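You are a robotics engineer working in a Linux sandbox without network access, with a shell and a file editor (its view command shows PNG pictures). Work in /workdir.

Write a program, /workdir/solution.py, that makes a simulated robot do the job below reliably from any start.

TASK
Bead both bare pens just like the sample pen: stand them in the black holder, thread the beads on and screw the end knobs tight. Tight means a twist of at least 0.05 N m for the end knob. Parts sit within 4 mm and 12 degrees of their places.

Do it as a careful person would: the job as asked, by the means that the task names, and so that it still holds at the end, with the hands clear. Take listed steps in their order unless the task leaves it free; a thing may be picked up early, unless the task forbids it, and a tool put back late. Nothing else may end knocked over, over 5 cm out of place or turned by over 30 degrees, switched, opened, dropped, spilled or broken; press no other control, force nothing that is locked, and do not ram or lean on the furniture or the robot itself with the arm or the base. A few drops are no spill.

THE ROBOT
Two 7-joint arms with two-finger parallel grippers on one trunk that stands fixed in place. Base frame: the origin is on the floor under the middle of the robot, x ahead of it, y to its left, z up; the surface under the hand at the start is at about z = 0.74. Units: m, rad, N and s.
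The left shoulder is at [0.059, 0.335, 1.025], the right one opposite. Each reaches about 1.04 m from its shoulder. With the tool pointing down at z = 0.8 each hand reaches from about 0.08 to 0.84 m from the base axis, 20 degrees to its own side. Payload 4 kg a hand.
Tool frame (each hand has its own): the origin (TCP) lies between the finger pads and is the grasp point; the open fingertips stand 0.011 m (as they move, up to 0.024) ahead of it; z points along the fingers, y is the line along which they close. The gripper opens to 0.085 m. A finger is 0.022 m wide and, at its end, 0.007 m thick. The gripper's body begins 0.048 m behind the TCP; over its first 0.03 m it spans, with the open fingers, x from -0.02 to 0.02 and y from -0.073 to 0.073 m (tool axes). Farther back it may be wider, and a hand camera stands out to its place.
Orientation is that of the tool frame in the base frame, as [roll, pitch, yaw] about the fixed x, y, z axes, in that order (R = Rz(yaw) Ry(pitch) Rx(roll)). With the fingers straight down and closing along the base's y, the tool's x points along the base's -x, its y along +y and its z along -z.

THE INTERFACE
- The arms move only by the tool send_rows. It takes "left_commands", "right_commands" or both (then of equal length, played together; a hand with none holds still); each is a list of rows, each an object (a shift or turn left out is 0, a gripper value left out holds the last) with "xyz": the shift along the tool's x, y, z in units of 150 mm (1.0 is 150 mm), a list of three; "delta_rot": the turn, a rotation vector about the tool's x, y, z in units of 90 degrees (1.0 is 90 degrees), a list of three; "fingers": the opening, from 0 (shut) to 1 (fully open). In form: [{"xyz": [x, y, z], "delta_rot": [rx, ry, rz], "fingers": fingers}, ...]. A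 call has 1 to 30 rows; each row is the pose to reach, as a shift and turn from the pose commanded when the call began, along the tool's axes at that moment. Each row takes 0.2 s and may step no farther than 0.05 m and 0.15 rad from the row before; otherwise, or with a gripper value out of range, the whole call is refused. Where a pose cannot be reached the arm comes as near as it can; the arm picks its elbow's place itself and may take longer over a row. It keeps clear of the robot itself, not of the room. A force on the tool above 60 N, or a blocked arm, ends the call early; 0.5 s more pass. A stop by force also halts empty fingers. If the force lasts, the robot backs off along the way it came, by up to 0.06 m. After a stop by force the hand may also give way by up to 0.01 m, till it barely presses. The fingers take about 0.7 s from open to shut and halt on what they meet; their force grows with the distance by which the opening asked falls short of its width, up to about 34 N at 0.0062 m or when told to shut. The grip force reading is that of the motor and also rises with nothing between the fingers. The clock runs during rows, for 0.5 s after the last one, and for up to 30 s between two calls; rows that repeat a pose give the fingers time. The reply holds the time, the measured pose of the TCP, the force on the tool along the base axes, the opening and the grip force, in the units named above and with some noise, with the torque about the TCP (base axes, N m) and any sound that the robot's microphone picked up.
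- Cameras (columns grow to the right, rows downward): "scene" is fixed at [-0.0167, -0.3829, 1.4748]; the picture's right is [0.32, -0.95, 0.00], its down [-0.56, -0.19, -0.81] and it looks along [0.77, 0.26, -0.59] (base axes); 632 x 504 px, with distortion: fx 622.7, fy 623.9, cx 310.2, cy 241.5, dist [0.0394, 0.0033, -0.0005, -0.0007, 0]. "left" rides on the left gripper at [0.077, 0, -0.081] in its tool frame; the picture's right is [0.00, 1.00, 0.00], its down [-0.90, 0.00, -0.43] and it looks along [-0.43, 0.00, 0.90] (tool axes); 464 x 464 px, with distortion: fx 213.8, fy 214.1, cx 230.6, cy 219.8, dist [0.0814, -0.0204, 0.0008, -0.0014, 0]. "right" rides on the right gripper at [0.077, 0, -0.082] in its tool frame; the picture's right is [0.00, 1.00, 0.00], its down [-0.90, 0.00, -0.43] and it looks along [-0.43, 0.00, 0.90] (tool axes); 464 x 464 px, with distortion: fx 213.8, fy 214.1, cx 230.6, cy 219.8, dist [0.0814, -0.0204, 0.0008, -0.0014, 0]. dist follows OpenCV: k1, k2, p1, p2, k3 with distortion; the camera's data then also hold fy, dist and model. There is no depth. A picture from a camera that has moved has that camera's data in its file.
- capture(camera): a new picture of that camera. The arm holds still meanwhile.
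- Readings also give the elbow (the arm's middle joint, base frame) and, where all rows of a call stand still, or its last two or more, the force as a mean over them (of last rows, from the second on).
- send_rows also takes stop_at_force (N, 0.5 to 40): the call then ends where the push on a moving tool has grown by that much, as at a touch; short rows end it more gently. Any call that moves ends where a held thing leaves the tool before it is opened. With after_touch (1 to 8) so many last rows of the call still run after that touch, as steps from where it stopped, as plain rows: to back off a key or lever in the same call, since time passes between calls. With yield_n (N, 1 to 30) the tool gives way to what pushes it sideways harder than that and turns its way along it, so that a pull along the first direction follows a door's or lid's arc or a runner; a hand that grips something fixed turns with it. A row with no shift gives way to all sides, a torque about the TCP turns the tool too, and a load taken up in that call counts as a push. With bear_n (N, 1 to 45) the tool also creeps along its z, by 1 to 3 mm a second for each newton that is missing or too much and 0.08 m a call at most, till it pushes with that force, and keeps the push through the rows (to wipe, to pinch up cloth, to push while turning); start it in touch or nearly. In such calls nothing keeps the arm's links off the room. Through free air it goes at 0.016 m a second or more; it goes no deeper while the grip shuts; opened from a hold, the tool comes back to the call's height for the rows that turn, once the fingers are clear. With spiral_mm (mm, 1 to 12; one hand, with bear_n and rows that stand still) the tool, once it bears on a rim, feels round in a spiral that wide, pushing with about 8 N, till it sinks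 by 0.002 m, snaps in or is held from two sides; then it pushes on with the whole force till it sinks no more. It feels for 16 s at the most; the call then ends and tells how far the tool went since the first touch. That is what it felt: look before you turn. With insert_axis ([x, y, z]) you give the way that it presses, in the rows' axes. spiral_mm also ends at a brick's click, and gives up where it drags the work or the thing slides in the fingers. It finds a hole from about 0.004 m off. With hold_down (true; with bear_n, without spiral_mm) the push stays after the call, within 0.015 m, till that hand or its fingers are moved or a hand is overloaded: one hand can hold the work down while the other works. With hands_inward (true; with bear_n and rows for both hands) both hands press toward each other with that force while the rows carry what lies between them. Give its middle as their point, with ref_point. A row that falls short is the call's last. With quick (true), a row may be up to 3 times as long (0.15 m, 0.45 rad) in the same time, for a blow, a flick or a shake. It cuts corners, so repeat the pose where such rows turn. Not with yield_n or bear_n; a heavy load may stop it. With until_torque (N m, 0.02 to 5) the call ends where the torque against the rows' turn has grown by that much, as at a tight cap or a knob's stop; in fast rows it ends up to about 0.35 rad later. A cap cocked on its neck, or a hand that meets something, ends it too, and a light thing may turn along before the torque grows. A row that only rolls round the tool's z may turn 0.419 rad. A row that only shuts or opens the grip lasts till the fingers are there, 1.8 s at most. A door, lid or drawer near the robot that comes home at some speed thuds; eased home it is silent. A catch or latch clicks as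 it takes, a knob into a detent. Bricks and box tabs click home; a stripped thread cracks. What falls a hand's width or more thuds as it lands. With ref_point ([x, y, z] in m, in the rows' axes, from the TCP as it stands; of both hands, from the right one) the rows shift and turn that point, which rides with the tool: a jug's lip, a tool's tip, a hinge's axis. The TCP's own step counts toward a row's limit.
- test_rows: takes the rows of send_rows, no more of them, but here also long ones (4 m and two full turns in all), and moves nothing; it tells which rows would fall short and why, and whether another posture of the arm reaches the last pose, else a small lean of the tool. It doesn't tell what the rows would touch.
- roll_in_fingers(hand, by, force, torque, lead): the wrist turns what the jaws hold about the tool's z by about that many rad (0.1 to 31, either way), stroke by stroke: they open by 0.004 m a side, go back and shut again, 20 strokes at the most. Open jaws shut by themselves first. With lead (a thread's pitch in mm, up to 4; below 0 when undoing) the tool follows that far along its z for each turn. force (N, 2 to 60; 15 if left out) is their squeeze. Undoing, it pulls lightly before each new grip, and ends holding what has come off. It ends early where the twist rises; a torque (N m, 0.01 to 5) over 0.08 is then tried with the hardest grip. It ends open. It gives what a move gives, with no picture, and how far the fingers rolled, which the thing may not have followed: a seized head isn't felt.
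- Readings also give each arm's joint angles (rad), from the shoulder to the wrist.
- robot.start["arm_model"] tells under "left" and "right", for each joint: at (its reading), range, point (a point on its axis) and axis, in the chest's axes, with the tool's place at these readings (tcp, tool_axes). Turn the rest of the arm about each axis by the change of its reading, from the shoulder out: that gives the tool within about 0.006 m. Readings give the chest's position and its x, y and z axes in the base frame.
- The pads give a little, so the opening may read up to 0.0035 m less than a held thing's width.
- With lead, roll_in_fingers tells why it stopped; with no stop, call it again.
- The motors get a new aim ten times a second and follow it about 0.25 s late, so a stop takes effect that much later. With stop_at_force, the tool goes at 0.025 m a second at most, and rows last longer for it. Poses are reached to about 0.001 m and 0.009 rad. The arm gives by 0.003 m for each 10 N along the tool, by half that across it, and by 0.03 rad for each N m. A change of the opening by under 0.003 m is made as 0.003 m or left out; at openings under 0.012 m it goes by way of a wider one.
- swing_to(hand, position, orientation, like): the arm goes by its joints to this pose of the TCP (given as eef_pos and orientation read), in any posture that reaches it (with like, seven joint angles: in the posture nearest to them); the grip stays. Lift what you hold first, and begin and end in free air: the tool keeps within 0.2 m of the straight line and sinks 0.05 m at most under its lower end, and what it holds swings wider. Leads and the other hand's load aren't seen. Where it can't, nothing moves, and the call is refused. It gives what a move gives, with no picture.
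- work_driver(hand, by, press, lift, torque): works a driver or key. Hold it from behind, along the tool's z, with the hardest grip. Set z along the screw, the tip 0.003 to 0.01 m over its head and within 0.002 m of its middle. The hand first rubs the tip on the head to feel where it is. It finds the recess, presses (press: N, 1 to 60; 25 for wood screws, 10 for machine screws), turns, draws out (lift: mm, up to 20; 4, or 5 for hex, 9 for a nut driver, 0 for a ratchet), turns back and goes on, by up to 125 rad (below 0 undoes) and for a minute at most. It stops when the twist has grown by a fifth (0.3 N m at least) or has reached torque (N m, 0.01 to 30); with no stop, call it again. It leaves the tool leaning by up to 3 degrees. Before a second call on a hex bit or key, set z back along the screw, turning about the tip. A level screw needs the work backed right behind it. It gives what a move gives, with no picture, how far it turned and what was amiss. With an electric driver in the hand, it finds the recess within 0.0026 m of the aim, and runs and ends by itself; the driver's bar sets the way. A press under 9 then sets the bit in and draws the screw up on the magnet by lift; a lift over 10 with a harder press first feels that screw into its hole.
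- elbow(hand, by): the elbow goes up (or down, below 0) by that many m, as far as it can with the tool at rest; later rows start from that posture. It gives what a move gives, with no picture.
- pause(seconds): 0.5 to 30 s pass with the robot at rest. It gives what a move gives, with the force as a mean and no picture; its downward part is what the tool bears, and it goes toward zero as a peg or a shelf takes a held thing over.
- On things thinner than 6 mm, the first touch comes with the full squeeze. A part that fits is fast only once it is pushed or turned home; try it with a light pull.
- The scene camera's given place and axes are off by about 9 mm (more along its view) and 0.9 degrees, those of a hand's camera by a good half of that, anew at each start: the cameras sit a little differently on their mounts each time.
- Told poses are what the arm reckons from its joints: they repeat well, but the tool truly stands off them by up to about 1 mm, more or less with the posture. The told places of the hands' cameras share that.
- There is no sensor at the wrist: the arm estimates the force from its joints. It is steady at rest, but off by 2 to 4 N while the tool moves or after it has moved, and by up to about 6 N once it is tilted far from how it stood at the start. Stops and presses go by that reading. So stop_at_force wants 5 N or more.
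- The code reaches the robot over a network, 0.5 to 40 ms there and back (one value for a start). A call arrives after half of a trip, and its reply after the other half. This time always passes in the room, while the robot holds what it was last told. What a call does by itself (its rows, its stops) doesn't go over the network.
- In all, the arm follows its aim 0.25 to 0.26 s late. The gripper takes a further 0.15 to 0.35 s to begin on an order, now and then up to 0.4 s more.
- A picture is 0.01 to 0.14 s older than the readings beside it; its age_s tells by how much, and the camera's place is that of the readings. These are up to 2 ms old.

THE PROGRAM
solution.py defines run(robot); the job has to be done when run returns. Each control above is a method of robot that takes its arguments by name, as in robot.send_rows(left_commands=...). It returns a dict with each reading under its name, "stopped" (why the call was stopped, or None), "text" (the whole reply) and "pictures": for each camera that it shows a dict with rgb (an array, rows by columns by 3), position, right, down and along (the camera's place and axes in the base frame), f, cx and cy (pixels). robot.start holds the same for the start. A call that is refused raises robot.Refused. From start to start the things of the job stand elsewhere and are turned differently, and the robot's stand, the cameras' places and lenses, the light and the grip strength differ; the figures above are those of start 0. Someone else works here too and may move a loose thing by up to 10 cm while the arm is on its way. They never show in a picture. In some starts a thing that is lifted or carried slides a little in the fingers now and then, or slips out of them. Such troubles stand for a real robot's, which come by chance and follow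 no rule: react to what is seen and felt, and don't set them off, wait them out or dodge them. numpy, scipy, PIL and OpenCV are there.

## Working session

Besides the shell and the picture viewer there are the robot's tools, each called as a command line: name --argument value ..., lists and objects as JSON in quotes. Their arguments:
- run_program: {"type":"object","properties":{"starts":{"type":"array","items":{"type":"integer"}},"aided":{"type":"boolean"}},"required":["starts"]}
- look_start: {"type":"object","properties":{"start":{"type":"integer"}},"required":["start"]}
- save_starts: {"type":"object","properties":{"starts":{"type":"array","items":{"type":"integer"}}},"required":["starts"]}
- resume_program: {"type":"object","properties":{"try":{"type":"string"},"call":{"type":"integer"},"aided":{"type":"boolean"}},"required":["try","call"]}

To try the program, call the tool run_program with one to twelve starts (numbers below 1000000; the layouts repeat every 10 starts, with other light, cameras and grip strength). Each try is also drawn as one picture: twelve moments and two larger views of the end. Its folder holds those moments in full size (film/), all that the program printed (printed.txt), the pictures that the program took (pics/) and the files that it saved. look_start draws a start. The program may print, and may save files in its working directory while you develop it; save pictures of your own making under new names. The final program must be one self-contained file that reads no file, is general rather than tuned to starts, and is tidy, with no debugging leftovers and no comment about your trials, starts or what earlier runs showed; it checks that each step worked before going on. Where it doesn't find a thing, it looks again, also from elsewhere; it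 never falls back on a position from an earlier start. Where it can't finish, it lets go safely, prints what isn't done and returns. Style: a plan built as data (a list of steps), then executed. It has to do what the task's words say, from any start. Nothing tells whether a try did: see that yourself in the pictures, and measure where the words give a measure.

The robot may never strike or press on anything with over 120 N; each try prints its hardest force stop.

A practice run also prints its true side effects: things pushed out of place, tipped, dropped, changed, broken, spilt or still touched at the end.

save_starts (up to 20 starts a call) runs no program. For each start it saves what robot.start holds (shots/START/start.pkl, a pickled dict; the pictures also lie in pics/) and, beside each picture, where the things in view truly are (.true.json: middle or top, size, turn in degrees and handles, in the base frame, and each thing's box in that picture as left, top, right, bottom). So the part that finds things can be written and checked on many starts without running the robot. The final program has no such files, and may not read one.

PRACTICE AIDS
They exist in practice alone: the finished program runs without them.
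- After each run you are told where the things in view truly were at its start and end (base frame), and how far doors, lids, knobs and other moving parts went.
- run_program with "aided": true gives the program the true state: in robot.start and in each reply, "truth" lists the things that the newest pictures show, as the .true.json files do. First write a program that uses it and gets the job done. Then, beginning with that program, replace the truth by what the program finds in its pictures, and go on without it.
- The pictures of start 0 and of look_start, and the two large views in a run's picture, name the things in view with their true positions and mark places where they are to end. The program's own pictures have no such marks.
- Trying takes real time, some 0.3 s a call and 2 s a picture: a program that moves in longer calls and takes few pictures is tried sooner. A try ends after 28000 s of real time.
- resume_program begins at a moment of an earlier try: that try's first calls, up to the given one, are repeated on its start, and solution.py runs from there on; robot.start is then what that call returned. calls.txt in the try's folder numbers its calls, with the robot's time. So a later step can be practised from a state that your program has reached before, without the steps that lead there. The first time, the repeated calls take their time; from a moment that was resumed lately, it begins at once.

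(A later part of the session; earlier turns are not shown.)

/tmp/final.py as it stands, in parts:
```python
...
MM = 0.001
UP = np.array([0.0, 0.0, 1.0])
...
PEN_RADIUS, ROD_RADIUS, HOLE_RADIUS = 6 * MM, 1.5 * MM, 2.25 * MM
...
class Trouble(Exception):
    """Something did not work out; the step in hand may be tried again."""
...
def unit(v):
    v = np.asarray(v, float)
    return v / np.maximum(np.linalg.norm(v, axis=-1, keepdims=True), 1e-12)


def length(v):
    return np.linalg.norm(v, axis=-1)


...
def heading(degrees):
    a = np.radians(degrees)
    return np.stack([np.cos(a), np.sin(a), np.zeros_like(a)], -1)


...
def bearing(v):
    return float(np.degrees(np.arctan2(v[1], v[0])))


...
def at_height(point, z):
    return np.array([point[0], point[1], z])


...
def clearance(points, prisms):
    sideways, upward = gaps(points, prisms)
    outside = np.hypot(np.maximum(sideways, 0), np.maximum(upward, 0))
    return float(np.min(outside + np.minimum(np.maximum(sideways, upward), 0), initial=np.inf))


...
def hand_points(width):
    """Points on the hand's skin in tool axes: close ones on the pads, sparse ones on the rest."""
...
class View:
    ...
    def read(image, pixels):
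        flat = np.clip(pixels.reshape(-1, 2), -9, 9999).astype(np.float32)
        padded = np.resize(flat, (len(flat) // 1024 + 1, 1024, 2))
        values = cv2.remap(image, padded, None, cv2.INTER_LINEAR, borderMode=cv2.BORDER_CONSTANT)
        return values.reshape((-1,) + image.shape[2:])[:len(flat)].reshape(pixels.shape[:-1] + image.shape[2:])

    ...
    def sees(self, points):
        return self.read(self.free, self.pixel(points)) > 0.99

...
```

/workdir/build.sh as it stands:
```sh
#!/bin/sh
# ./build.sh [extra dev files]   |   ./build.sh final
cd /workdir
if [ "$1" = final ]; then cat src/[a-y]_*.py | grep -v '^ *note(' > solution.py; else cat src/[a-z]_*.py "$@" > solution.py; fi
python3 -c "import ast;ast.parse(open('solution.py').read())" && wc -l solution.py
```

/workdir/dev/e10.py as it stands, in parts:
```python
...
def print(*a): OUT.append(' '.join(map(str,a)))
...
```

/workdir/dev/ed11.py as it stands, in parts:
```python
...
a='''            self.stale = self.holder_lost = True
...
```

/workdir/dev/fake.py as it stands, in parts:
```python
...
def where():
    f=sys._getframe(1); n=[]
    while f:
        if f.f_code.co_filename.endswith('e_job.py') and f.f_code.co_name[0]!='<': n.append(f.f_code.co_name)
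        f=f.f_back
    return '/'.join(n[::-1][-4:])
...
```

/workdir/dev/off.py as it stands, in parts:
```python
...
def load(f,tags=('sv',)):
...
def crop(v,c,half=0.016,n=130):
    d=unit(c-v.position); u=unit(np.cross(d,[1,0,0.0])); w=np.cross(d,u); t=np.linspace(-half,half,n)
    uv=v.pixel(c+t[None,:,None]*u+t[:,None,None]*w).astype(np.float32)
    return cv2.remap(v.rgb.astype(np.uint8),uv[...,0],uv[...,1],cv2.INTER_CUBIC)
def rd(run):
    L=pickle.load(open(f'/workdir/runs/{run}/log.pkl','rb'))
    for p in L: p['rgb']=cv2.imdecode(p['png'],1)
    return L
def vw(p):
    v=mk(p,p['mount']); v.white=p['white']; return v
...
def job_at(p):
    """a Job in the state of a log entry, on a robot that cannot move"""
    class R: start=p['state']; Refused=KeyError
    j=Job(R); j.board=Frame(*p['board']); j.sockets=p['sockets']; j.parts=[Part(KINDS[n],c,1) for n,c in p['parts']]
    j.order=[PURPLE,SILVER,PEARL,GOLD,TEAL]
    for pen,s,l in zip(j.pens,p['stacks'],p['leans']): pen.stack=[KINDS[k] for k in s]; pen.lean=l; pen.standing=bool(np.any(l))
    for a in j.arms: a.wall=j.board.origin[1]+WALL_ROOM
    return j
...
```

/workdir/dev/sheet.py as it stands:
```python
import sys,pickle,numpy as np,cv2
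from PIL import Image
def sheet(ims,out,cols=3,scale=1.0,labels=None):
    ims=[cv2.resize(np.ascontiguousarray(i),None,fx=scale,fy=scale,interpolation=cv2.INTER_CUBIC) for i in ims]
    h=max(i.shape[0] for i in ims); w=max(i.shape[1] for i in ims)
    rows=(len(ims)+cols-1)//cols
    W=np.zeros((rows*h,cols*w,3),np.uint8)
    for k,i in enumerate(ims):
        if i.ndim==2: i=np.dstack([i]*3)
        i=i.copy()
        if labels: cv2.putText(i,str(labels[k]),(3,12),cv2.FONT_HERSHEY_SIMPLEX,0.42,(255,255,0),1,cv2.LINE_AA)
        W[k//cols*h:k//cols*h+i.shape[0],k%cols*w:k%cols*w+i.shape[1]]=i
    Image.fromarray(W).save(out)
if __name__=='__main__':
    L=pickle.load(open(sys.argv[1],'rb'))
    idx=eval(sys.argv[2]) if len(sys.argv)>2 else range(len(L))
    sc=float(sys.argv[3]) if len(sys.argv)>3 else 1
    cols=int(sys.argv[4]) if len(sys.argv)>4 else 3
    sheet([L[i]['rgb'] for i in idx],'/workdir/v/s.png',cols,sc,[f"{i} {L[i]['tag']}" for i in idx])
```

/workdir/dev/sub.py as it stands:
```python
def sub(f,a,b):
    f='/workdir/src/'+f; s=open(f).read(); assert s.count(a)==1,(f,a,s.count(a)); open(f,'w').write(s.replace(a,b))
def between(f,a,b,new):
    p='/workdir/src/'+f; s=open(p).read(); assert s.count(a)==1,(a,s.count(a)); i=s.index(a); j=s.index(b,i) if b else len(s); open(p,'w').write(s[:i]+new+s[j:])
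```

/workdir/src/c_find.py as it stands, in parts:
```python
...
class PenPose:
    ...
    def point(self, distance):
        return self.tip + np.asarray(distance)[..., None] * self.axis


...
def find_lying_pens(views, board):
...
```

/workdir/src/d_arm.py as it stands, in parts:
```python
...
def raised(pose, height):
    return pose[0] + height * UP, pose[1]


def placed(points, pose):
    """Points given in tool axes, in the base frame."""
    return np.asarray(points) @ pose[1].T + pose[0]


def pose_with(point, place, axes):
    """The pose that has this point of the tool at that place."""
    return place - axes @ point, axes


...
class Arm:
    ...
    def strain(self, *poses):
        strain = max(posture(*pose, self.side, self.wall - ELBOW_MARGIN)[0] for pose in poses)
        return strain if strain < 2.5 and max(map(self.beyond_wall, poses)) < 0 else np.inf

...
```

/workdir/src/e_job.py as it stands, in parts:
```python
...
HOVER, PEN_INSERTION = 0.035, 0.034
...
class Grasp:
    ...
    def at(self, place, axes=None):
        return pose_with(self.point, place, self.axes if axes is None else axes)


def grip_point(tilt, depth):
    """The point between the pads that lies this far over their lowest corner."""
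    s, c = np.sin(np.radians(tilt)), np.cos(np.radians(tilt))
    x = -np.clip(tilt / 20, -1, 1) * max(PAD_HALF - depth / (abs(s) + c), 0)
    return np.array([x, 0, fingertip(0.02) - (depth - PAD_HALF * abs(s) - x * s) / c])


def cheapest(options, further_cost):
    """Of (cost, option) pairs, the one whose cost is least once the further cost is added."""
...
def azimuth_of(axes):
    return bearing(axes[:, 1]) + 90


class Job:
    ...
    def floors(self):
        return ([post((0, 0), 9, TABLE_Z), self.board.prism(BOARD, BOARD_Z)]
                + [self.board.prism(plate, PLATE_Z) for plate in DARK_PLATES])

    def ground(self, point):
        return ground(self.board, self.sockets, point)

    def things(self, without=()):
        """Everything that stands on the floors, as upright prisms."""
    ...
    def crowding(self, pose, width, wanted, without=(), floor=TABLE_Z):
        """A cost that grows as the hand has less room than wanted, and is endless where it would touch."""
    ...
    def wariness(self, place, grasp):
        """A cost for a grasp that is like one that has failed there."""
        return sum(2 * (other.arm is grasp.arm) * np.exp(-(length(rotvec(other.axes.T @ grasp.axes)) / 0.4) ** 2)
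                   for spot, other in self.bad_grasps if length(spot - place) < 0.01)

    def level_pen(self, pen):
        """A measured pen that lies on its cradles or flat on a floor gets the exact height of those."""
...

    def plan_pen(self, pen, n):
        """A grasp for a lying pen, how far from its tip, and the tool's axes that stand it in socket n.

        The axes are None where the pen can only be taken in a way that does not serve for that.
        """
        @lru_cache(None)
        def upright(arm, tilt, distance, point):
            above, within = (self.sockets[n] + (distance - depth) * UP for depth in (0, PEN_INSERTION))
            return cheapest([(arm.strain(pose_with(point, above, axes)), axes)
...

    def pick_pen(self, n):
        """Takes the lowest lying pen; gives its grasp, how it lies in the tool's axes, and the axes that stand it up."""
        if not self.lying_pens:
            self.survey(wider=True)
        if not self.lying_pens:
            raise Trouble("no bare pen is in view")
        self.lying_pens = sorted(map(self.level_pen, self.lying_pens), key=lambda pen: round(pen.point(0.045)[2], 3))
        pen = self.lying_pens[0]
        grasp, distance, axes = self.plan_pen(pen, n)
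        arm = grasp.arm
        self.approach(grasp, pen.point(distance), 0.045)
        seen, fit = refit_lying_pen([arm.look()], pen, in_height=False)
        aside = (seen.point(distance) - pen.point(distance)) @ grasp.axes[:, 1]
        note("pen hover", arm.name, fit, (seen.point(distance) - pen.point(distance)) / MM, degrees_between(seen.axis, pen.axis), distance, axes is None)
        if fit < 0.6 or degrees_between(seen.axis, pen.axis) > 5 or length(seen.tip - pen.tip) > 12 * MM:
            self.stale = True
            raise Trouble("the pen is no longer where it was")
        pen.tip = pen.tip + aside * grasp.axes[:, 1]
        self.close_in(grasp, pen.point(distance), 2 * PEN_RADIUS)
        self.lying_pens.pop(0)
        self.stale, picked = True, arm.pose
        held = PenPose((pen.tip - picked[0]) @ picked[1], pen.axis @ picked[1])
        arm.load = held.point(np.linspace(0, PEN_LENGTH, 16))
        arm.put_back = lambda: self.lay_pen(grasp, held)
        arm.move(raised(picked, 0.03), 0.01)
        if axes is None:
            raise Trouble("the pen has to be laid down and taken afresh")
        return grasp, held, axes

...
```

```bash
cd /workdir && cat > dev/t50.py <<'E'
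exec(open('/workdir/dev/off.py').read())
L=rd('029_start29'); V=[vw(p) for p in L[:14]]; j=job_at(L[14])
pens=find_lying_pens(V,j.board)
for p in pens: print(p, p.point(.075), j.level_pen(p))
print(j.sockets,[ (p.kind.name,p.centre) for p in j.parts if length(p.centre-[.82,0,.75])<.1])
c=np.array([.81,.02,.755]); W=sorted([v for v in V if v.sees(c)],key=lambda v:length(v.position-c))[:3]
sheet([crop(v,c,.11,400) for v in W],'/workdir/v/a.png',3)
pickle.dump([(p.tip,p.axis) for p in pens],open('/tmp/pens.pkl','wb'))
E
python3 dev/t50.py
```

```text
PenPose(tip=array([0.774, 0.057, 0.766]), axis=array([ 0.87 , -0.462, -0.174])) [0.839 0.022 0.753] PenPose(tip=array([0.774, 0.057, 0.766]), axis=array([ 0.87 , -0.462, -0.174]))
[[0.758 0.055 0.792]
 [0.821 0.103 0.792]] []
```

View /workdir/v/a.png

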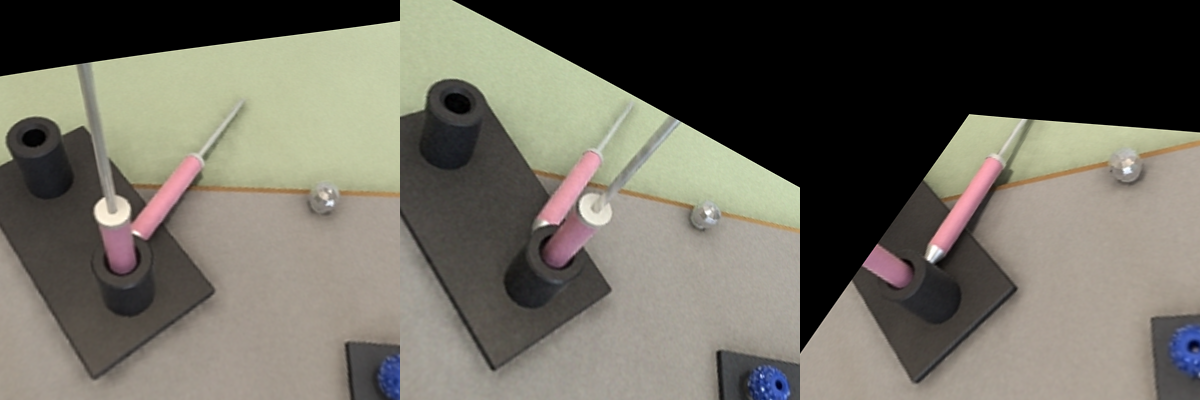

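```bash
cd /workdir && cat > dev/ed16.py <<'E'
import sys; sys.path.insert(0,'/workdir/dev')
from sub import sub, between
between('e_job.py','    def plan_pen(self, pen, n):','    def pick_pen','''    def pen_grasps(self, pen, distances, skews):
        """(cost, grasp, distance from the tip, tilt that stands it up) for a lying pen; crowding is not counted.

        Fingers that stand askew to the pen swing it into line as they shut.
        """
        pitch = np.degrees(np.arcsin(pen.axis[2]))
        for arm, way, tilt, distance, depth, skew in itertools.product(
                self.arms, (1, -1), range(-40, 61, 10), distances, (0.014, 0.005), skews):
            place = pen.point(distance)
            point = grip_point(tilt, min(depth, place[2] - self.ground(place) - 1.5 * MM))
            opening = (0.026 if depth > 0.01 else 0.019) + abs(skew) * 0.55 * MM
            grasp = Grasp(arm, attitude(bearing(way * pen.axis) + skew, tilt), point, opening)
            cost = abs(distance - 0.053) / 0.02 + (0.014 - depth) / 0.004 + abs(skew) / 20 + self.wariness(place, grasp)
            yield cost + arm.strain(grasp.at(place), raised(grasp.at(place), 0.05)), grasp, distance, tilt + way * (90 - pitch)

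    def plan_pen(self, pen, n):
        """A grasp for a lying pen, how far from its tip, and the tool's axes that stand it in socket n.

        The axes are None where the pen can only be taken in a way that does not serve for that.
        """
        @lru_cache(None)
        def upright(arm, tilt, distance, point):
            above, within = (self.sockets[n] + (distance - depth) * UP for depth in (0, PEN_INSERTION))
            return cheapest([(arm.strain(pose_with(point, above, axes)), axes)
                             for axes in (attitude(azimuth, tilt) for azimuth in range(-180, 180, 15))],
                            lambda axes: self.crowding(pose_with(point, within, axes), 0.028, 0.012, [("socket", n), pen]))

        def ending(grasp, distance, standing):
            return (0, None) if standing is None else upright(grasp.arm, standing, distance, tuple(grasp.point))

        def further_cost(option):
            grasp, place = option[0], pen.point(option[1])
            cost = self.crowding(grasp.at(place), grasp.opening, 4 * MM, [pen], self.ground(place))
            return cost if cost == np.inf else cost + ending(*option)[0]

        direct = ((cost + abs(np.degrees(np.arcsin(grasp.axes[2, 0])) + 30) / 60, (grasp, distance, standing))
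                  for cost, grasp, distance, standing in self.pen_grasps(pen, (0.053, 0.06, 0.068), [0]) if -50 <= standing <= 95)
        makeshift = ((cost, (grasp, distance, None))
                     for cost, grasp, distance, _ in self.pen_grasps(pen, (0.025, 0.04, 0.053, 0.066), (0, -22, 22, -44, 44)))
        option = cheapest(direct, further_cost)[1] or cheapest(makeshift, further_cost)[1]
        if option is None:
            self.stale = True
            raise Trouble("the pen cannot be grasped where it lies")
        return option[0], option[1], ending(*option)[1]

''')
sub('e_job.py','''        held = PenPose((pen.tip - picked[0]) @ picked[1], pen.axis @ picked[1])
''','''        axis = unit(pen.axis @ picked[1] * [1, 0, 1])
        held = PenPose((pen.point(distance) - picked[0]) @ picked[1] - distance * axis, axis)
''')
E
python3 dev/ed16.py && cat > dev/t51.py <<'E'
import os; os.environ['OMP_NUM_THREADS']=os.environ['OPENBLAS_NUM_THREADS']='1'
exec(open('/workdir/dev/off.py').read())
def note(*a): pass
L=pickle.load(open('/workdir/runs/029_start29/log.pkl','rb')); j=job_at(L[14])
def test(pen,show=False):
    j.lying_pens=[pen]; t=time.time()
    try: g,d,ax=j.plan_pen(pen,1)
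    except Trouble: return 'none'
    if show: print(g.arm.name,round(azimuth_of(g.axes)),round(bearing(pen.axis)),np.degrees(np.arcsin(g.axes[2,0])),d,g.opening,ax is None,time.time()-t)
    return 'direct' if ax is not None else 'regrasp'
if sys.argv[1]=='0':
  print(test(PenPose(*pickle.load(open('/tmp/pens.pkl','rb'))[0]),True))
  a=heading(42); print(test(PenPose(np.array([.81,.129,.76])-.075*a,a),True))
rng=np.random.default_rng(int(sys.argv[1])); R=[]
while len(R)<25:
    c=np.array([rng.uniform(.58,.9),rng.uniform(-.1,.25),0]); a=heading(rng.uniform(0,360)); j.lying_pens=[]
    z=max(j.ground(c+s*a) for s in (-.03,-.01,.01,.03)); pen=PenPose(at_height(c,z+PEN_RADIUS)-.045*a,a)
    if clearance(pen.point(np.linspace(0,.15,40)),j.things())<5.9*MM: continue
    R.append(test(pen))
    if R[-1]=='none': print(c,round(bearing(a)))
print({k:R.count(k) for k in set(R)})
E
(python3 dev/t51.py 0 & python3 dev/t51.py 1; wait)
```

```text
none
none
[0.879 0.186 0.   ] 1
[ 0.865 -0.02   0.   ] -136
[0.884 0.061 0.   ] -87
[0.856 0.243 0.   ] -15
[0.837 0.223 0.   ] 96
[ 0.864 -0.021  0.   ] 45
[ 0.882 -0.056  0.   ] -49
[0.887 0.224 0.   ] -91
[ 0.855 -0.013  0.   ] 51
[0.893 0.106 0.   ] 115
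[0.825 0.22  0.   ] 46
[0.898 0.173 0.   ] 175
[0.818 0.198 0.   ] 50
[0.805 0.187 0.   ] -7
[0.892 0.076 0.   ] -89
[0.879 0.139 0.   ] -63
{'regrasp': 9, 'none': 16}
[ 0.846 -0.078  0.   ] -63
[0.858 0.121 0.   ] -68
[0.891 0.171 0.   ] -75
[0.889 0.041 0.   ] 106
[0.738 0.24  0.   ] 103
[ 0.9   -0.008  0.   ] -54
[0.85  0.229 0.   ] 8
[0.888 0.164 0.   ] 122
[0.838 0.175 0.   ] -30
[0.889 0.06  0.   ] -59
[ 0.847 -0.082  0.   ] -62
[0.882 0.184 0.   ] -7
[0.896 0.042 0.   ] 108
[0.812 0.204 0.   ] 18
{'regrasp': 11, 'none': 14}
```

```bash
cd /workdir && sed -i 's/^    j.order=\[PURPLE/    j.holder_lost=j.holder_rough=False; j.order=[PURPLE/' dev/off.py && (python3 dev/t51.py 0 & python3 dev/t51.py 1; wait)
```

```text
[0.858 0.121 0.   ] -68
[0.891 0.171 0.   ] -75
[0.738 0.24  0.   ] 103
{'direct': 13, 'regrasp': 9, 'none': 3}
none
none
[0.77  0.018 0.   ] 141
[0.856 0.243 0.   ] -15
[0.837 0.223 0.   ] 96
{'regrasp': 15, 'direct': 7, 'none': 3}
```

```bash
cd /workdir && cat > dev/t52.py <<'E'
exec(open('/workdir/dev/off.py').read())
L=pickle.load(open('/workdir/runs/029_start29/log.pkl','rb')); j=job_at(L[14])
a=heading(42)
for pen in (PenPose(*pickle.load(open('/tmp/pens.pkl','rb'))[0]),PenPose(np.array([.81,.129,.76])-.075*a,a)):
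    j.lying_pens=[pen]; R=[]
    for cost,g,d,_ in j.pen_grasps(pen,(0.025,0.04,0.053,0.066),(0,-22,22,-44,44)):
        if cost==np.inf: continue
        pose=g.at(pen.point(d)); pads,body=(placed(c,pose) for c in hand_points(round(g.opening,3)))
        T=j.things([pen]); F=j.floors()
        r=(clearance(pads,T),clearance(pads,F),clearance(body,T+F)-4*MM)
        R.append((min(r),g.arm.name,round(azimuth_of(g.axes)),round(np.degrees(np.arcsin(g.axes[2,0]))),d,round(g.opening,3),np.array(r)/MM,g.point/MM))
    print(len(R))
    for r in sorted(R,key=lambda r:-r[0])[:6]: print(r[1:])
E
python3 dev/t52.py
```

```text
377
('left', -28, 20, 0.053, 0.026, array([ 6.908,  1.801, -5.02 ]), array([-5.025,  0.   , 17.825]))
('left', 152, -20, 0.053, 0.026, array([ 6.908,  1.801, -5.021]), array([ 5.025,  0.   , 17.825]))
('left', 174, -20, 0.053, 0.038, array([-1.427,  2.737, -5.035]), array([ 5.025,  0.   , 17.825]))
('left', 174, -30, 0.053, 0.031, array([ 2.366,  4.666, -5.139]), array([ 7.34,  0.  , 20.14]))
('right', 174, -30, 0.053, 0.031, array([ 2.366,  4.666, -5.139]), array([ 7.34,  0.  , 20.14]))
('left', -6, 30, 0.053, 0.031, array([ 2.366,  4.666, -5.139]), array([-7.34,  0.  , 20.14]))
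388
('left', -2, 60, 0.025, 0.043, array([-1.147,  8.588, -2.894]), array([-7.706,  0.   , 20.506]))
('right', -2, 60, 0.025, 0.043, array([-1.147,  8.588, -2.894]), array([-7.706,  0.   , 20.506]))
('left', 222, -30, 0.066, 0.019, array([-3.172,  7.491, -2.935]), array([ 7.706,  0.   , 20.506]))
('right', 222, -30, 0.066, 0.019, array([-3.172,  7.491, -2.935]), array([ 7.706,  0.   , 20.506]))
('left', -2, 60, 0.066, 0.05, array([-1.61 ,  9.19 , -3.601]), array([-7.706,  0.   , 20.506]))
('right', -2, 60, 0.066, 0.05, array([-1.61 ,  9.19 , -3.601]), array([-7.706,  0.   , 20.506]))
```

```bash
cd /workdir && cat > dev/t53.py <<'E'
exec(open('/workdir/dev/off.py').read())
L=pickle.load(open('/workdir/runs/029_start29/log.pkl','rb')); j=job_at(L[14]); j.pens[0].standing=False
a=heading(42)
for pen in (PenPose(*pickle.load(open('/tmp/pens.pkl','rb'))[0]),PenPose(np.array([.81,.129,.76])-.075*a,a)):
    j.lying_pens=[pen]; t=time.time()
    try: g,d,ax=j.plan_pen(pen,0); print(g.arm.name,round(azimuth_of(g.axes)),round(bearing(pen.axis)),np.degrees(np.arcsin(g.axes[2,0])),d,g.opening,ax is None,time.time()-t)
    except Trouble as e: print(e)
E
python3 dev/t53.py; grep -n " 15[2-9]\.\| 160\." runs/027_start29/calls.txt; python3 dev/mkresume.py 027_start29 29 3 99 && ./build.sh dev/x3.py
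```

```text
left -28 -28 29.999999999999996 0.053 0.026 True 0.6857469081878662
left 20 42 20.0 0.04 0.0381 True 1.1415886878967285
92:92 152.8 s send_rows
93:93 156.1 s send_rows
94:94 156.1 s capture
95:95 158.2 s send_rows
96:96 158.2 s capture
97:97 160.4 s send_rows
98:98 160.4 s capture
2330 solution.py
```

```bash
cd /workdir && ls && wc -l src/* && cat dev/x3.py && ls runs | tail -15
```

```text
build.sh
dev
pics
runs
shots
solution.py
src
start0
v
   307 src/a_model.py
   223 src/b_view.py
   478 src/c_find.py
   208 src/d_arm.py
   987 src/e_job.py
    62 src/f_plan.py
    50 src/z_dev.py
  2315 total

_K = {k.name: k for k in BEADS + SPACERS + [KNOB, OTHER]}
def _restore(job):
    if job.board is not None: return
    job.board, job.sockets = Frame(np.array([0.69014, 0.074476, 0.0]), -0.009078972250001292), np.array([[0.757717, 0.055292, 0.792], [0.82123, 0.102961, 0.792]])
    job.holder_lost = job.holder_rough = False
    job.order = [PURPLE, SILVER, PEARL, GOLD, TEAL]
    job.parts = [Part(_K[n], np.array(c), 0.5) for n, c in [('purple bead', [0.55385, 0.3685, 0.748]), ('purple bead', [0.69916, 0.19014, 0.761]), ('teal bead', [0.65976, -0.23985, 0.748]), ('teal bead', [0.70917, 0.25381, 0.765]), ('gold spacer', [0.59516, 0.20449, 0.761]), ('gold spacer', [0.65177, -0.15385, 0.761]), ('silver spacer', [0.7091, -0.15353, 0.761]), ('silver spacer', [0.70984, 0.30281, 0.761]), ('pearl bead', [0.65216, 0.20448, 0.765]), ('pearl bead', [0.53445, -0.04783, 0.748]), ('end knob', [0.53651, 0.2975, 0.748]), ('end knob', [0.81445, -0.04988, 0.756]), ('other thing', [0.65318, 0.30348, 0.765]), ('other thing', [0.70912, -0.05553, 0.765]), ('other thing', [0.59512, -0.05551, 0.765])]]
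    for arm, m, w in zip(job.arms, np.array([[0.004281, -0.003839, -0.001908, -0.004498, 0.002498, 0.004689], [0.001398, -0.000759, -0.008452, 0.002714, 0.00454, -0.008245]]), np.array([[0.02279, -0.039376], [0.050903, -0.059355]])):
        arm.mount, arm.white, arm.wall = m, w, job.board.origin[1] + WALL_ROOM
    for pen, s, l in zip(job.pens, [[], []], np.array([[0.0, 0.0, 0.0], [0.0, 0.0, 0.0]])):
        pen.stack, pen.lean, pen.standing = [_K[k] for k in s], l, bool(np.any(l))
    job.survey()
_mp = make_plan
def make_plan(): return [Step("restore", (_restore,))] + _mp()[3:99]
026_start17
026_start18
026_start19
027_start20
027_start21
027_start22
027_start23
027_start24
027_start25
027_start26
027_start27
027_start28
027_start29
028_start29
029_start29
```

resume_program --try "027_start29" --call 93

```text
start 29: the program ran to its end; ended at 1479 s after 912 calls; force stops 0; side effects: none; picture: runs/030_start29/film.png
truly, at the start (base frame, m): pen holder middle [0.812, 0.082, 0.77], turned 42.0 degrees; bare pen middle [0.595, 0.075, 0.772], turned 0.0 degrees; purple rhinestone bead middle [0.699, 0.19, 0.761], turned 102.0 degrees; silver spacer middle [0.709, 0.303, 0.761], turned 180.0 degrees; pearl bead middle [0.535, -0.047, 0.748], turned -91.0 degrees; gold spacer middle [0.595, 0.205, 0.761], turned 180.0 degrees; teal rhinestone bead middle [0.66, -0.239, 0.748], turned -151.0 degrees; bare pen middle [0.65, 0.075, 0.772], turned 0.0 degrees; purple rhinestone bead middle [0.554, 0.368, 0.748], turned -80.0 degrees; silver spacer middle [0.709, -0.153, 0.761], turned 180.0 degrees; pearl bead middle [0.652, 0.205, 0.765], turned 180.0 degrees; gold spacer middle [0.652, -0.153, 0.761], turned 180.0 degrees; teal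 rhinestone bead middle [0.709, 0.254, 0.765], turned 180.0 degrees; end knob middle [0.814, -0.049, 0.756], turned 23.0 degrees; end knob middle [0.537, 0.297, 0.748], turned 127.0 degrees; pink rhinestone bead middle [0.652, 0.303, 0.765], turned 180.0 degrees
truly, at the end (base frame, m): pen holder middle [0.789, 0.08, 0.77], turned 37.0 degrees; bare pen middle [0.757, 0.057, 0.829], turned 120.0 degrees; purple rhinestone bead middle [0.819, 0.103, 0.84], turned 153.0 degrees; silver spacer middle [0.757, 0.058, 0.852], turned 155.0 degrees; pearl bead middle [0.535, -0.047, 0.748], turned -91.0 degrees; gold spacer middle [0.756, 0.059, 0.877], turned 162.0 degrees; teal rhinestone bead middle [0.66, -0.239, 0.748], turned -151.0 degrees; bare pen middle [0.819, 0.104, 0.829], turned -30.0 degrees; purple rhinestone bead middle [0.756, 0.058, 0.84], turned -111.0 degrees; silver spacer middle [0.71, -0.164, 0.761], turned 176.0 degrees; pearl bead middle [0.755, 0.058, 0.865], turned 163.0 degrees; gold spacer middle [0.653, -0.16, 0.761], turned 176.0 degrees; teal rhinestone bead middle [0.755, 0.059, 0.889], turned 163.0 degrees; end knob middle [0.814, -0.049, 0.756], turned 23.0 degrees; end knob middle [0.537, 0.297, 0.748], turned 127.0 degrees; pink rhinestone bead middle [0.652, 0.302, 0.765], turned 180.0 degrees
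stand pen 1 in the holder: the pen has to be laid down and taken afresh
thread part 2 onto pen 2: the silver spacer is no longer where it was
thread part 2 onto pen 2: the fingers shut to 11.3 mm on what should be 14.8 mm
thread part 2 onto pen 2: the silver spacer is no longer where it was
thread part 2 onto pen 2: the silver spacer is no longer where it was
thread part 2 onto pen 2: the silver spacer is no longer where it was
thread part 2 onto pen 2: the silver spacer is no longer where it was
thread part 2 onto pen 2: no silver spacer is in view
thread part 2 onto pen 2: the silver spacer is no longer where it was
Not done: thread part 2 onto pen 2; thread part 3 onto pen 2; thread part 4 onto pen 2; thread part 5 onto pen 2; put the end knob on pen 1; screw the end knob of pen 1 tight; put the end knob on pen 2; screw the end knob of pen 2 tight; look both pens over
real 1120
```

```bash
cd /workdir && ls runs/030_start29 && grep -n "" runs/030_start29/notes.txt | tail -90 | cut -c1-220
```

```text
calls.pkl
calls.txt
film
film.png
log.pkl
notes.txt
pics
printed.txt
solution.py
30: 427.3 #54 STEP thread part 2 onto pen 1
31: 427.3 #54 grasp silver spacer left -4 0.04 0.0228
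32: 430.4 #55 hover silver spacer 0.799 [0.25 0.42 0.  ]
33: 430.4 #55 hole [ 0.04 -0.13  0.99] 0.548
34: 448.1 #59 rod 0 0.056 0.55 [-2.61  3.11  0.  ]
35: 450.9 #60 held 0.55 [-0.8 -0.2  0. ]
36: 454.5 #60 entry False [-0.12 -0.35 -4.05] [-0.7 -0.3  2.2]
37: 456.8 #60 seat [ 0.29 -0.4   0.  ] [-1.8 -0.6  2.8]
38: 464.7 #63 sits silver spacer 0.363 0.0123
39: 464.7 #63 STEP thread part 3 onto pen 1
40: 464.7 #63 grasp pearl bead left -28 0.02 0.0258
41: 466.9 #64 hover pearl bead 0.771 [-0.25 -0.67  0.  ]
42: 466.9 #64 hole [ 0.02 -0.07  1.  ] 0.699
43: 483.4 #68 rod 0 0.048 0.5 [-3.56  2.94  0.  ]
44: 486.2 #69 held 0.8 [-0.9  -0.25  0.  ]
45: 488.9 #69 entry False [-0.05 -0.87 -0.25] [-1.9  1.1  1.8]
46: 491.2 #69 seat [-0.28 -0.11 -4.33] [-1.1  1.6  2.9]
47: 498.9 #72 sits pearl bead 0.197 0.0376
48: 498.9 #72 STEP thread part 4 onto pen 1
49: 498.9 #72 grasp gold spacer left -28 0.02 0.0228
50: 501.0 #73 hover gold spacer 0.775 [0.08 0.08 0.  ]
51: 501.0 #73 hole [0. 0. 1.] 0.538
52: 517.6 #77 rod 0 0.032 0.51 [-4.22  2.33  0.  ]
53: 520.4 #78 held 1.45 [-0.  -0.2  0. ]
54: 523.1 #78 entry False [ 0.03 -0.35 -4.41] [-1.   0.3  2.7]
55: 524.4 #78 seat [-0.57  0.19 -0.09] [ 0.1 -0.4  1.9]
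56: 531.9 #81 sits gold spacer 0.419 0.119
57: 531.9 #81 STEP thread part 5 onto pen 1
58: 531.9 #81 grasp teal bead left -20 0.03 0.0258
59: 534.0 #82 hover teal bead 0.489 [ 0.83 -0.83  0.  ]
60: 534.0 #82 hole [-0.13 -0.05  0.99] 0.266
61: 550.7 #86 rod 0 0.024 0.41 [-3.72  2.72  0.  ]
62: 553.5 #87 held 1.16 [-0.2  -0.15  0.  ]
63: 557.2 #87 entry False [-1.07  0.09 -0.33] [-1.4  0.   1.6]
64: 558.3 #87 seat [ 1.04 -0.02 -3.9 ] [-0.7  0.1  2.5]
65: 567.3 #90 sits teal bead 0.166 0.361
66: 567.3 #90 STEP thread part 1 onto pen 2
67: 567.3 #90 grasp purple bead left 260 0.19 0.0258
68: 571.4 #91 hover purple bead 0.439 [-1.67 -2.08  0.  ]
69: 571.4 #91 hole [0.12 0.07 0.99] 0.439
70: 593.1 #95 rod 1 0.072 0.61 [-4.78  0.83  0.  ]
71: 595.9 #96 held 1.04 [ 0.4 -0.2  0. ]
72: 598.6 #96 entry False [-0.04  0.15  0.46] [-1.6  0.6  1.9]
73: 601.7 #96 seat [-0.32 -0.33 -4.49] [-0.8  1.3  1.4]
74: 610.8 #99 sits purple bead 0.24 0.118
75: 610.8 #99 STEP thread part 2 onto pen 2
76: 610.8 #99 grasp silver spacer right 92 1.17 0.0228
77: 618.2 #100 hover silver spacer 0.535 [-0.25 -1.25  0.  ]
78: 618.2 #100 hole [0.38 0.14 0.91] 0.0501
79: 640.5 #105 examine 0.115 [0. 0. 0.]
80: 640.5 #105 TROUBLE the silver spacer is no longer where it was carry_out/call/thread/fetch/examine/give_up
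81: 680.4 #119 stock [('teal b', 0.38, 0.66, -0.24, 0.748), ('gold s', 0.46, 0.653, -0.162, 0.757), ('silver', 0.31, 0.599, -0.109, 0.757), ('pearl ', 0.22, 0.534, -0.048, 0.748), ('end kn', 0.49, 0.71, -0.164, 0.761), (
82: 680.4 #119 grasp silver spacer left -36 0.37 0.0228
83: 689.2 #120 hover silver spacer 0.388 [ 1.   -0.17  0.  ]
84: 689.2 #120 hole [-0.19  0.09  0.98] 0.22
85: 695.5 #120 TROUBLE the fingers shut to 11.3 mm on what should be 14.8 mm carry_out/call/thread/fetch/lift/close_in
86: 736.7 #134 stock [('teal b', 0.38, 0.659, -0.24, 0.748), ('gold s', 0.47, 0.654, -0.161, 0.757), ('silver', 0.3, 0.599, -0.109, 0.757), ('pearl ', 0.23, 0.534, -0.048, 0.748), ('end kn', 0.5, 0.71, -0.164, 0.761), ('
87: 736.7 #134 grasp silver spacer left -68 0.66 0.0228
88: 745.9 #135 hover silver spacer 0.343 [0.   1.33 0.  ]
89: 745.9 #135 hole [-0.07 -0.2   0.98] 0.0883
90: 772.0 #140 examine 0.12 [-0.5 -1.5  0. ]
91: 772.0 #140 TROUBLE the silver spacer is no longer where it was carry_out/call/thread/fetch/examine/give_up
92: 856.9 #172 stock [('teal b', 0.42, 0.66, -0.24, 0.748), ('gold s', 0.45, 0.654, -0.161, 0.757), ('silver', 0.27, 0.659, -0.064, 0.757), ('pearl ', 0.21, 0.534, -0.048, 0.748), ('end kn', 0.49, 0.71, -0.164, 0.761), (
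93: 856.9 #172 grasp silver spacer left -44 1.1 0.0228
94: 868.8 #173 hover silver spacer 0.374 [-0.08 -0.5   0.  ]
95: 868.8 #173 hole [0.49 0.56 0.67] 0.0726
96: 893.8 #178 examine 0.097 [0. 0. 0.]
97: 893.8 #178 TROUBLE the silver spacer is no longer where it was carry_out/call/thread/fetch/examine/give_up
98: 977.2 #210 stock [('teal b', 0.42, 0.66, -0.24, 0.748), ('gold s', 0.45, 0.653, -0.162, 0.757), ('silver', 0.26, 0.656, -0.112, 0.757), ('pearl ', 0.21, 0.534, -0.048, 0.748), ('end kn', 0.45, 0.71, -0.164, 0.761), (
99: 977.2 #210 grasp silver spacer left -52 0.31 0.0228
100: 989.1 #211 hover silver spacer 0.368 [1.25 1.08 0.  ]
101: 989.1 #211 hole [-0.01 -0.74  0.67] 0.0165
102:1016.5 #216 examine 0.108 [-1.5 -2.   0. ]
103:1016.5 #216 TROUBLE the silver spacer is no longer where it was carry_out/call/thread/fetch/examine/give_up
104:1100.3 #248 stock [('teal b', 0.44, 0.66, -0.24, 0.748), ('gold s', 0.47, 0.653, -0.162, 0.757), ('silver', 0.24, 0.713, -0.116, 0.757), ('pearl ', 0.21, 0.535, -0.048, 0.748), ('end kn', 0.49, 0.71, -0.164, 0.761), 
105:1100.3 #248 grasp silver spacer left -68 1.12 0.0228
106:1113.0 #249 hover silver spacer 0.371 [0.17 0.75 0.  ]
107:1113.0 #249 hole [-0.09 -0.11  0.99] 0.102
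108:1142.3 #254 examine 0.117 [-0.5 -1.5  0. ]
109:1142.3 #254 TROUBLE the silver spacer is no longer where it was carry_out/call/thread/fetch/examine/give_up
110:1228.1 #286 stock [('teal b', 0.44, 0.66, -0.24, 0.748), ('gold s', 0.47, 0.654, -0.161, 0.757), ('pearl ', 0.2, 0.534, -0.048, 0.748), ('end kn', 0.45, 0.71, -0.164, 0.761), ('end kn', 0.2, 0.536, 0.298, 0.748), ('o
111:1267.8 #300 stock [('teal b', 0.4, 0.66, -0.239, 0.748), ('gold s', 0.51, 0.653, -0.162, 0.757), ('pearl ', 0.22, 0.534, -0.048, 0.748), ('end kn', 0.53, 0.71, -0.164, 0.761), ('end kn', 0.22, 0.537, 0.297, 0.748), (
112:1349.6 #332 stock [('teal b', 0.44, 0.66, -0.24, 0.748), ('gold s', 0.47, 0.653, -0.162, 0.757), ('pearl ', 0.22, 0.535, -0.048, 0.748), ('end kn', 0.52, 0.71, -0.164, 0.761), ('end kn', 0.22, 0.536, 0.298, 0.748), (
113:1349.6 #332 TROUBLE no silver spacer is in view carry_out/call/thread/fetch/find
114:1435.3 #364 stock [('teal b', 0.44, 0.66, -0.24, 0.748), ('gold s', 0.45, 0.653, -0.162, 0.757), ('silver', 0.3, 0.599, -0.109, 0.757), ('pearl ', 0.22, 0.535, -0.048, 0.748), ('end kn', 0.49, 0.71, -0.164, 0.761), (
115:1435.3 #364 grasp silver spacer left -68 0.62 0.0228
116:1446.8 #365 hover silver spacer 0.376 [-0.92  0.    0.  ]
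117:1446.8 #365 hole [0.34 0.   0.94] 0.0658
118:1472.1 #370 examine 0.106 [1.5 0.  0. ]
119:1472.1 #370 TROUBLE the silver spacer is no longer where it was carry_out/call/thread/fetch/examine/give_up
```

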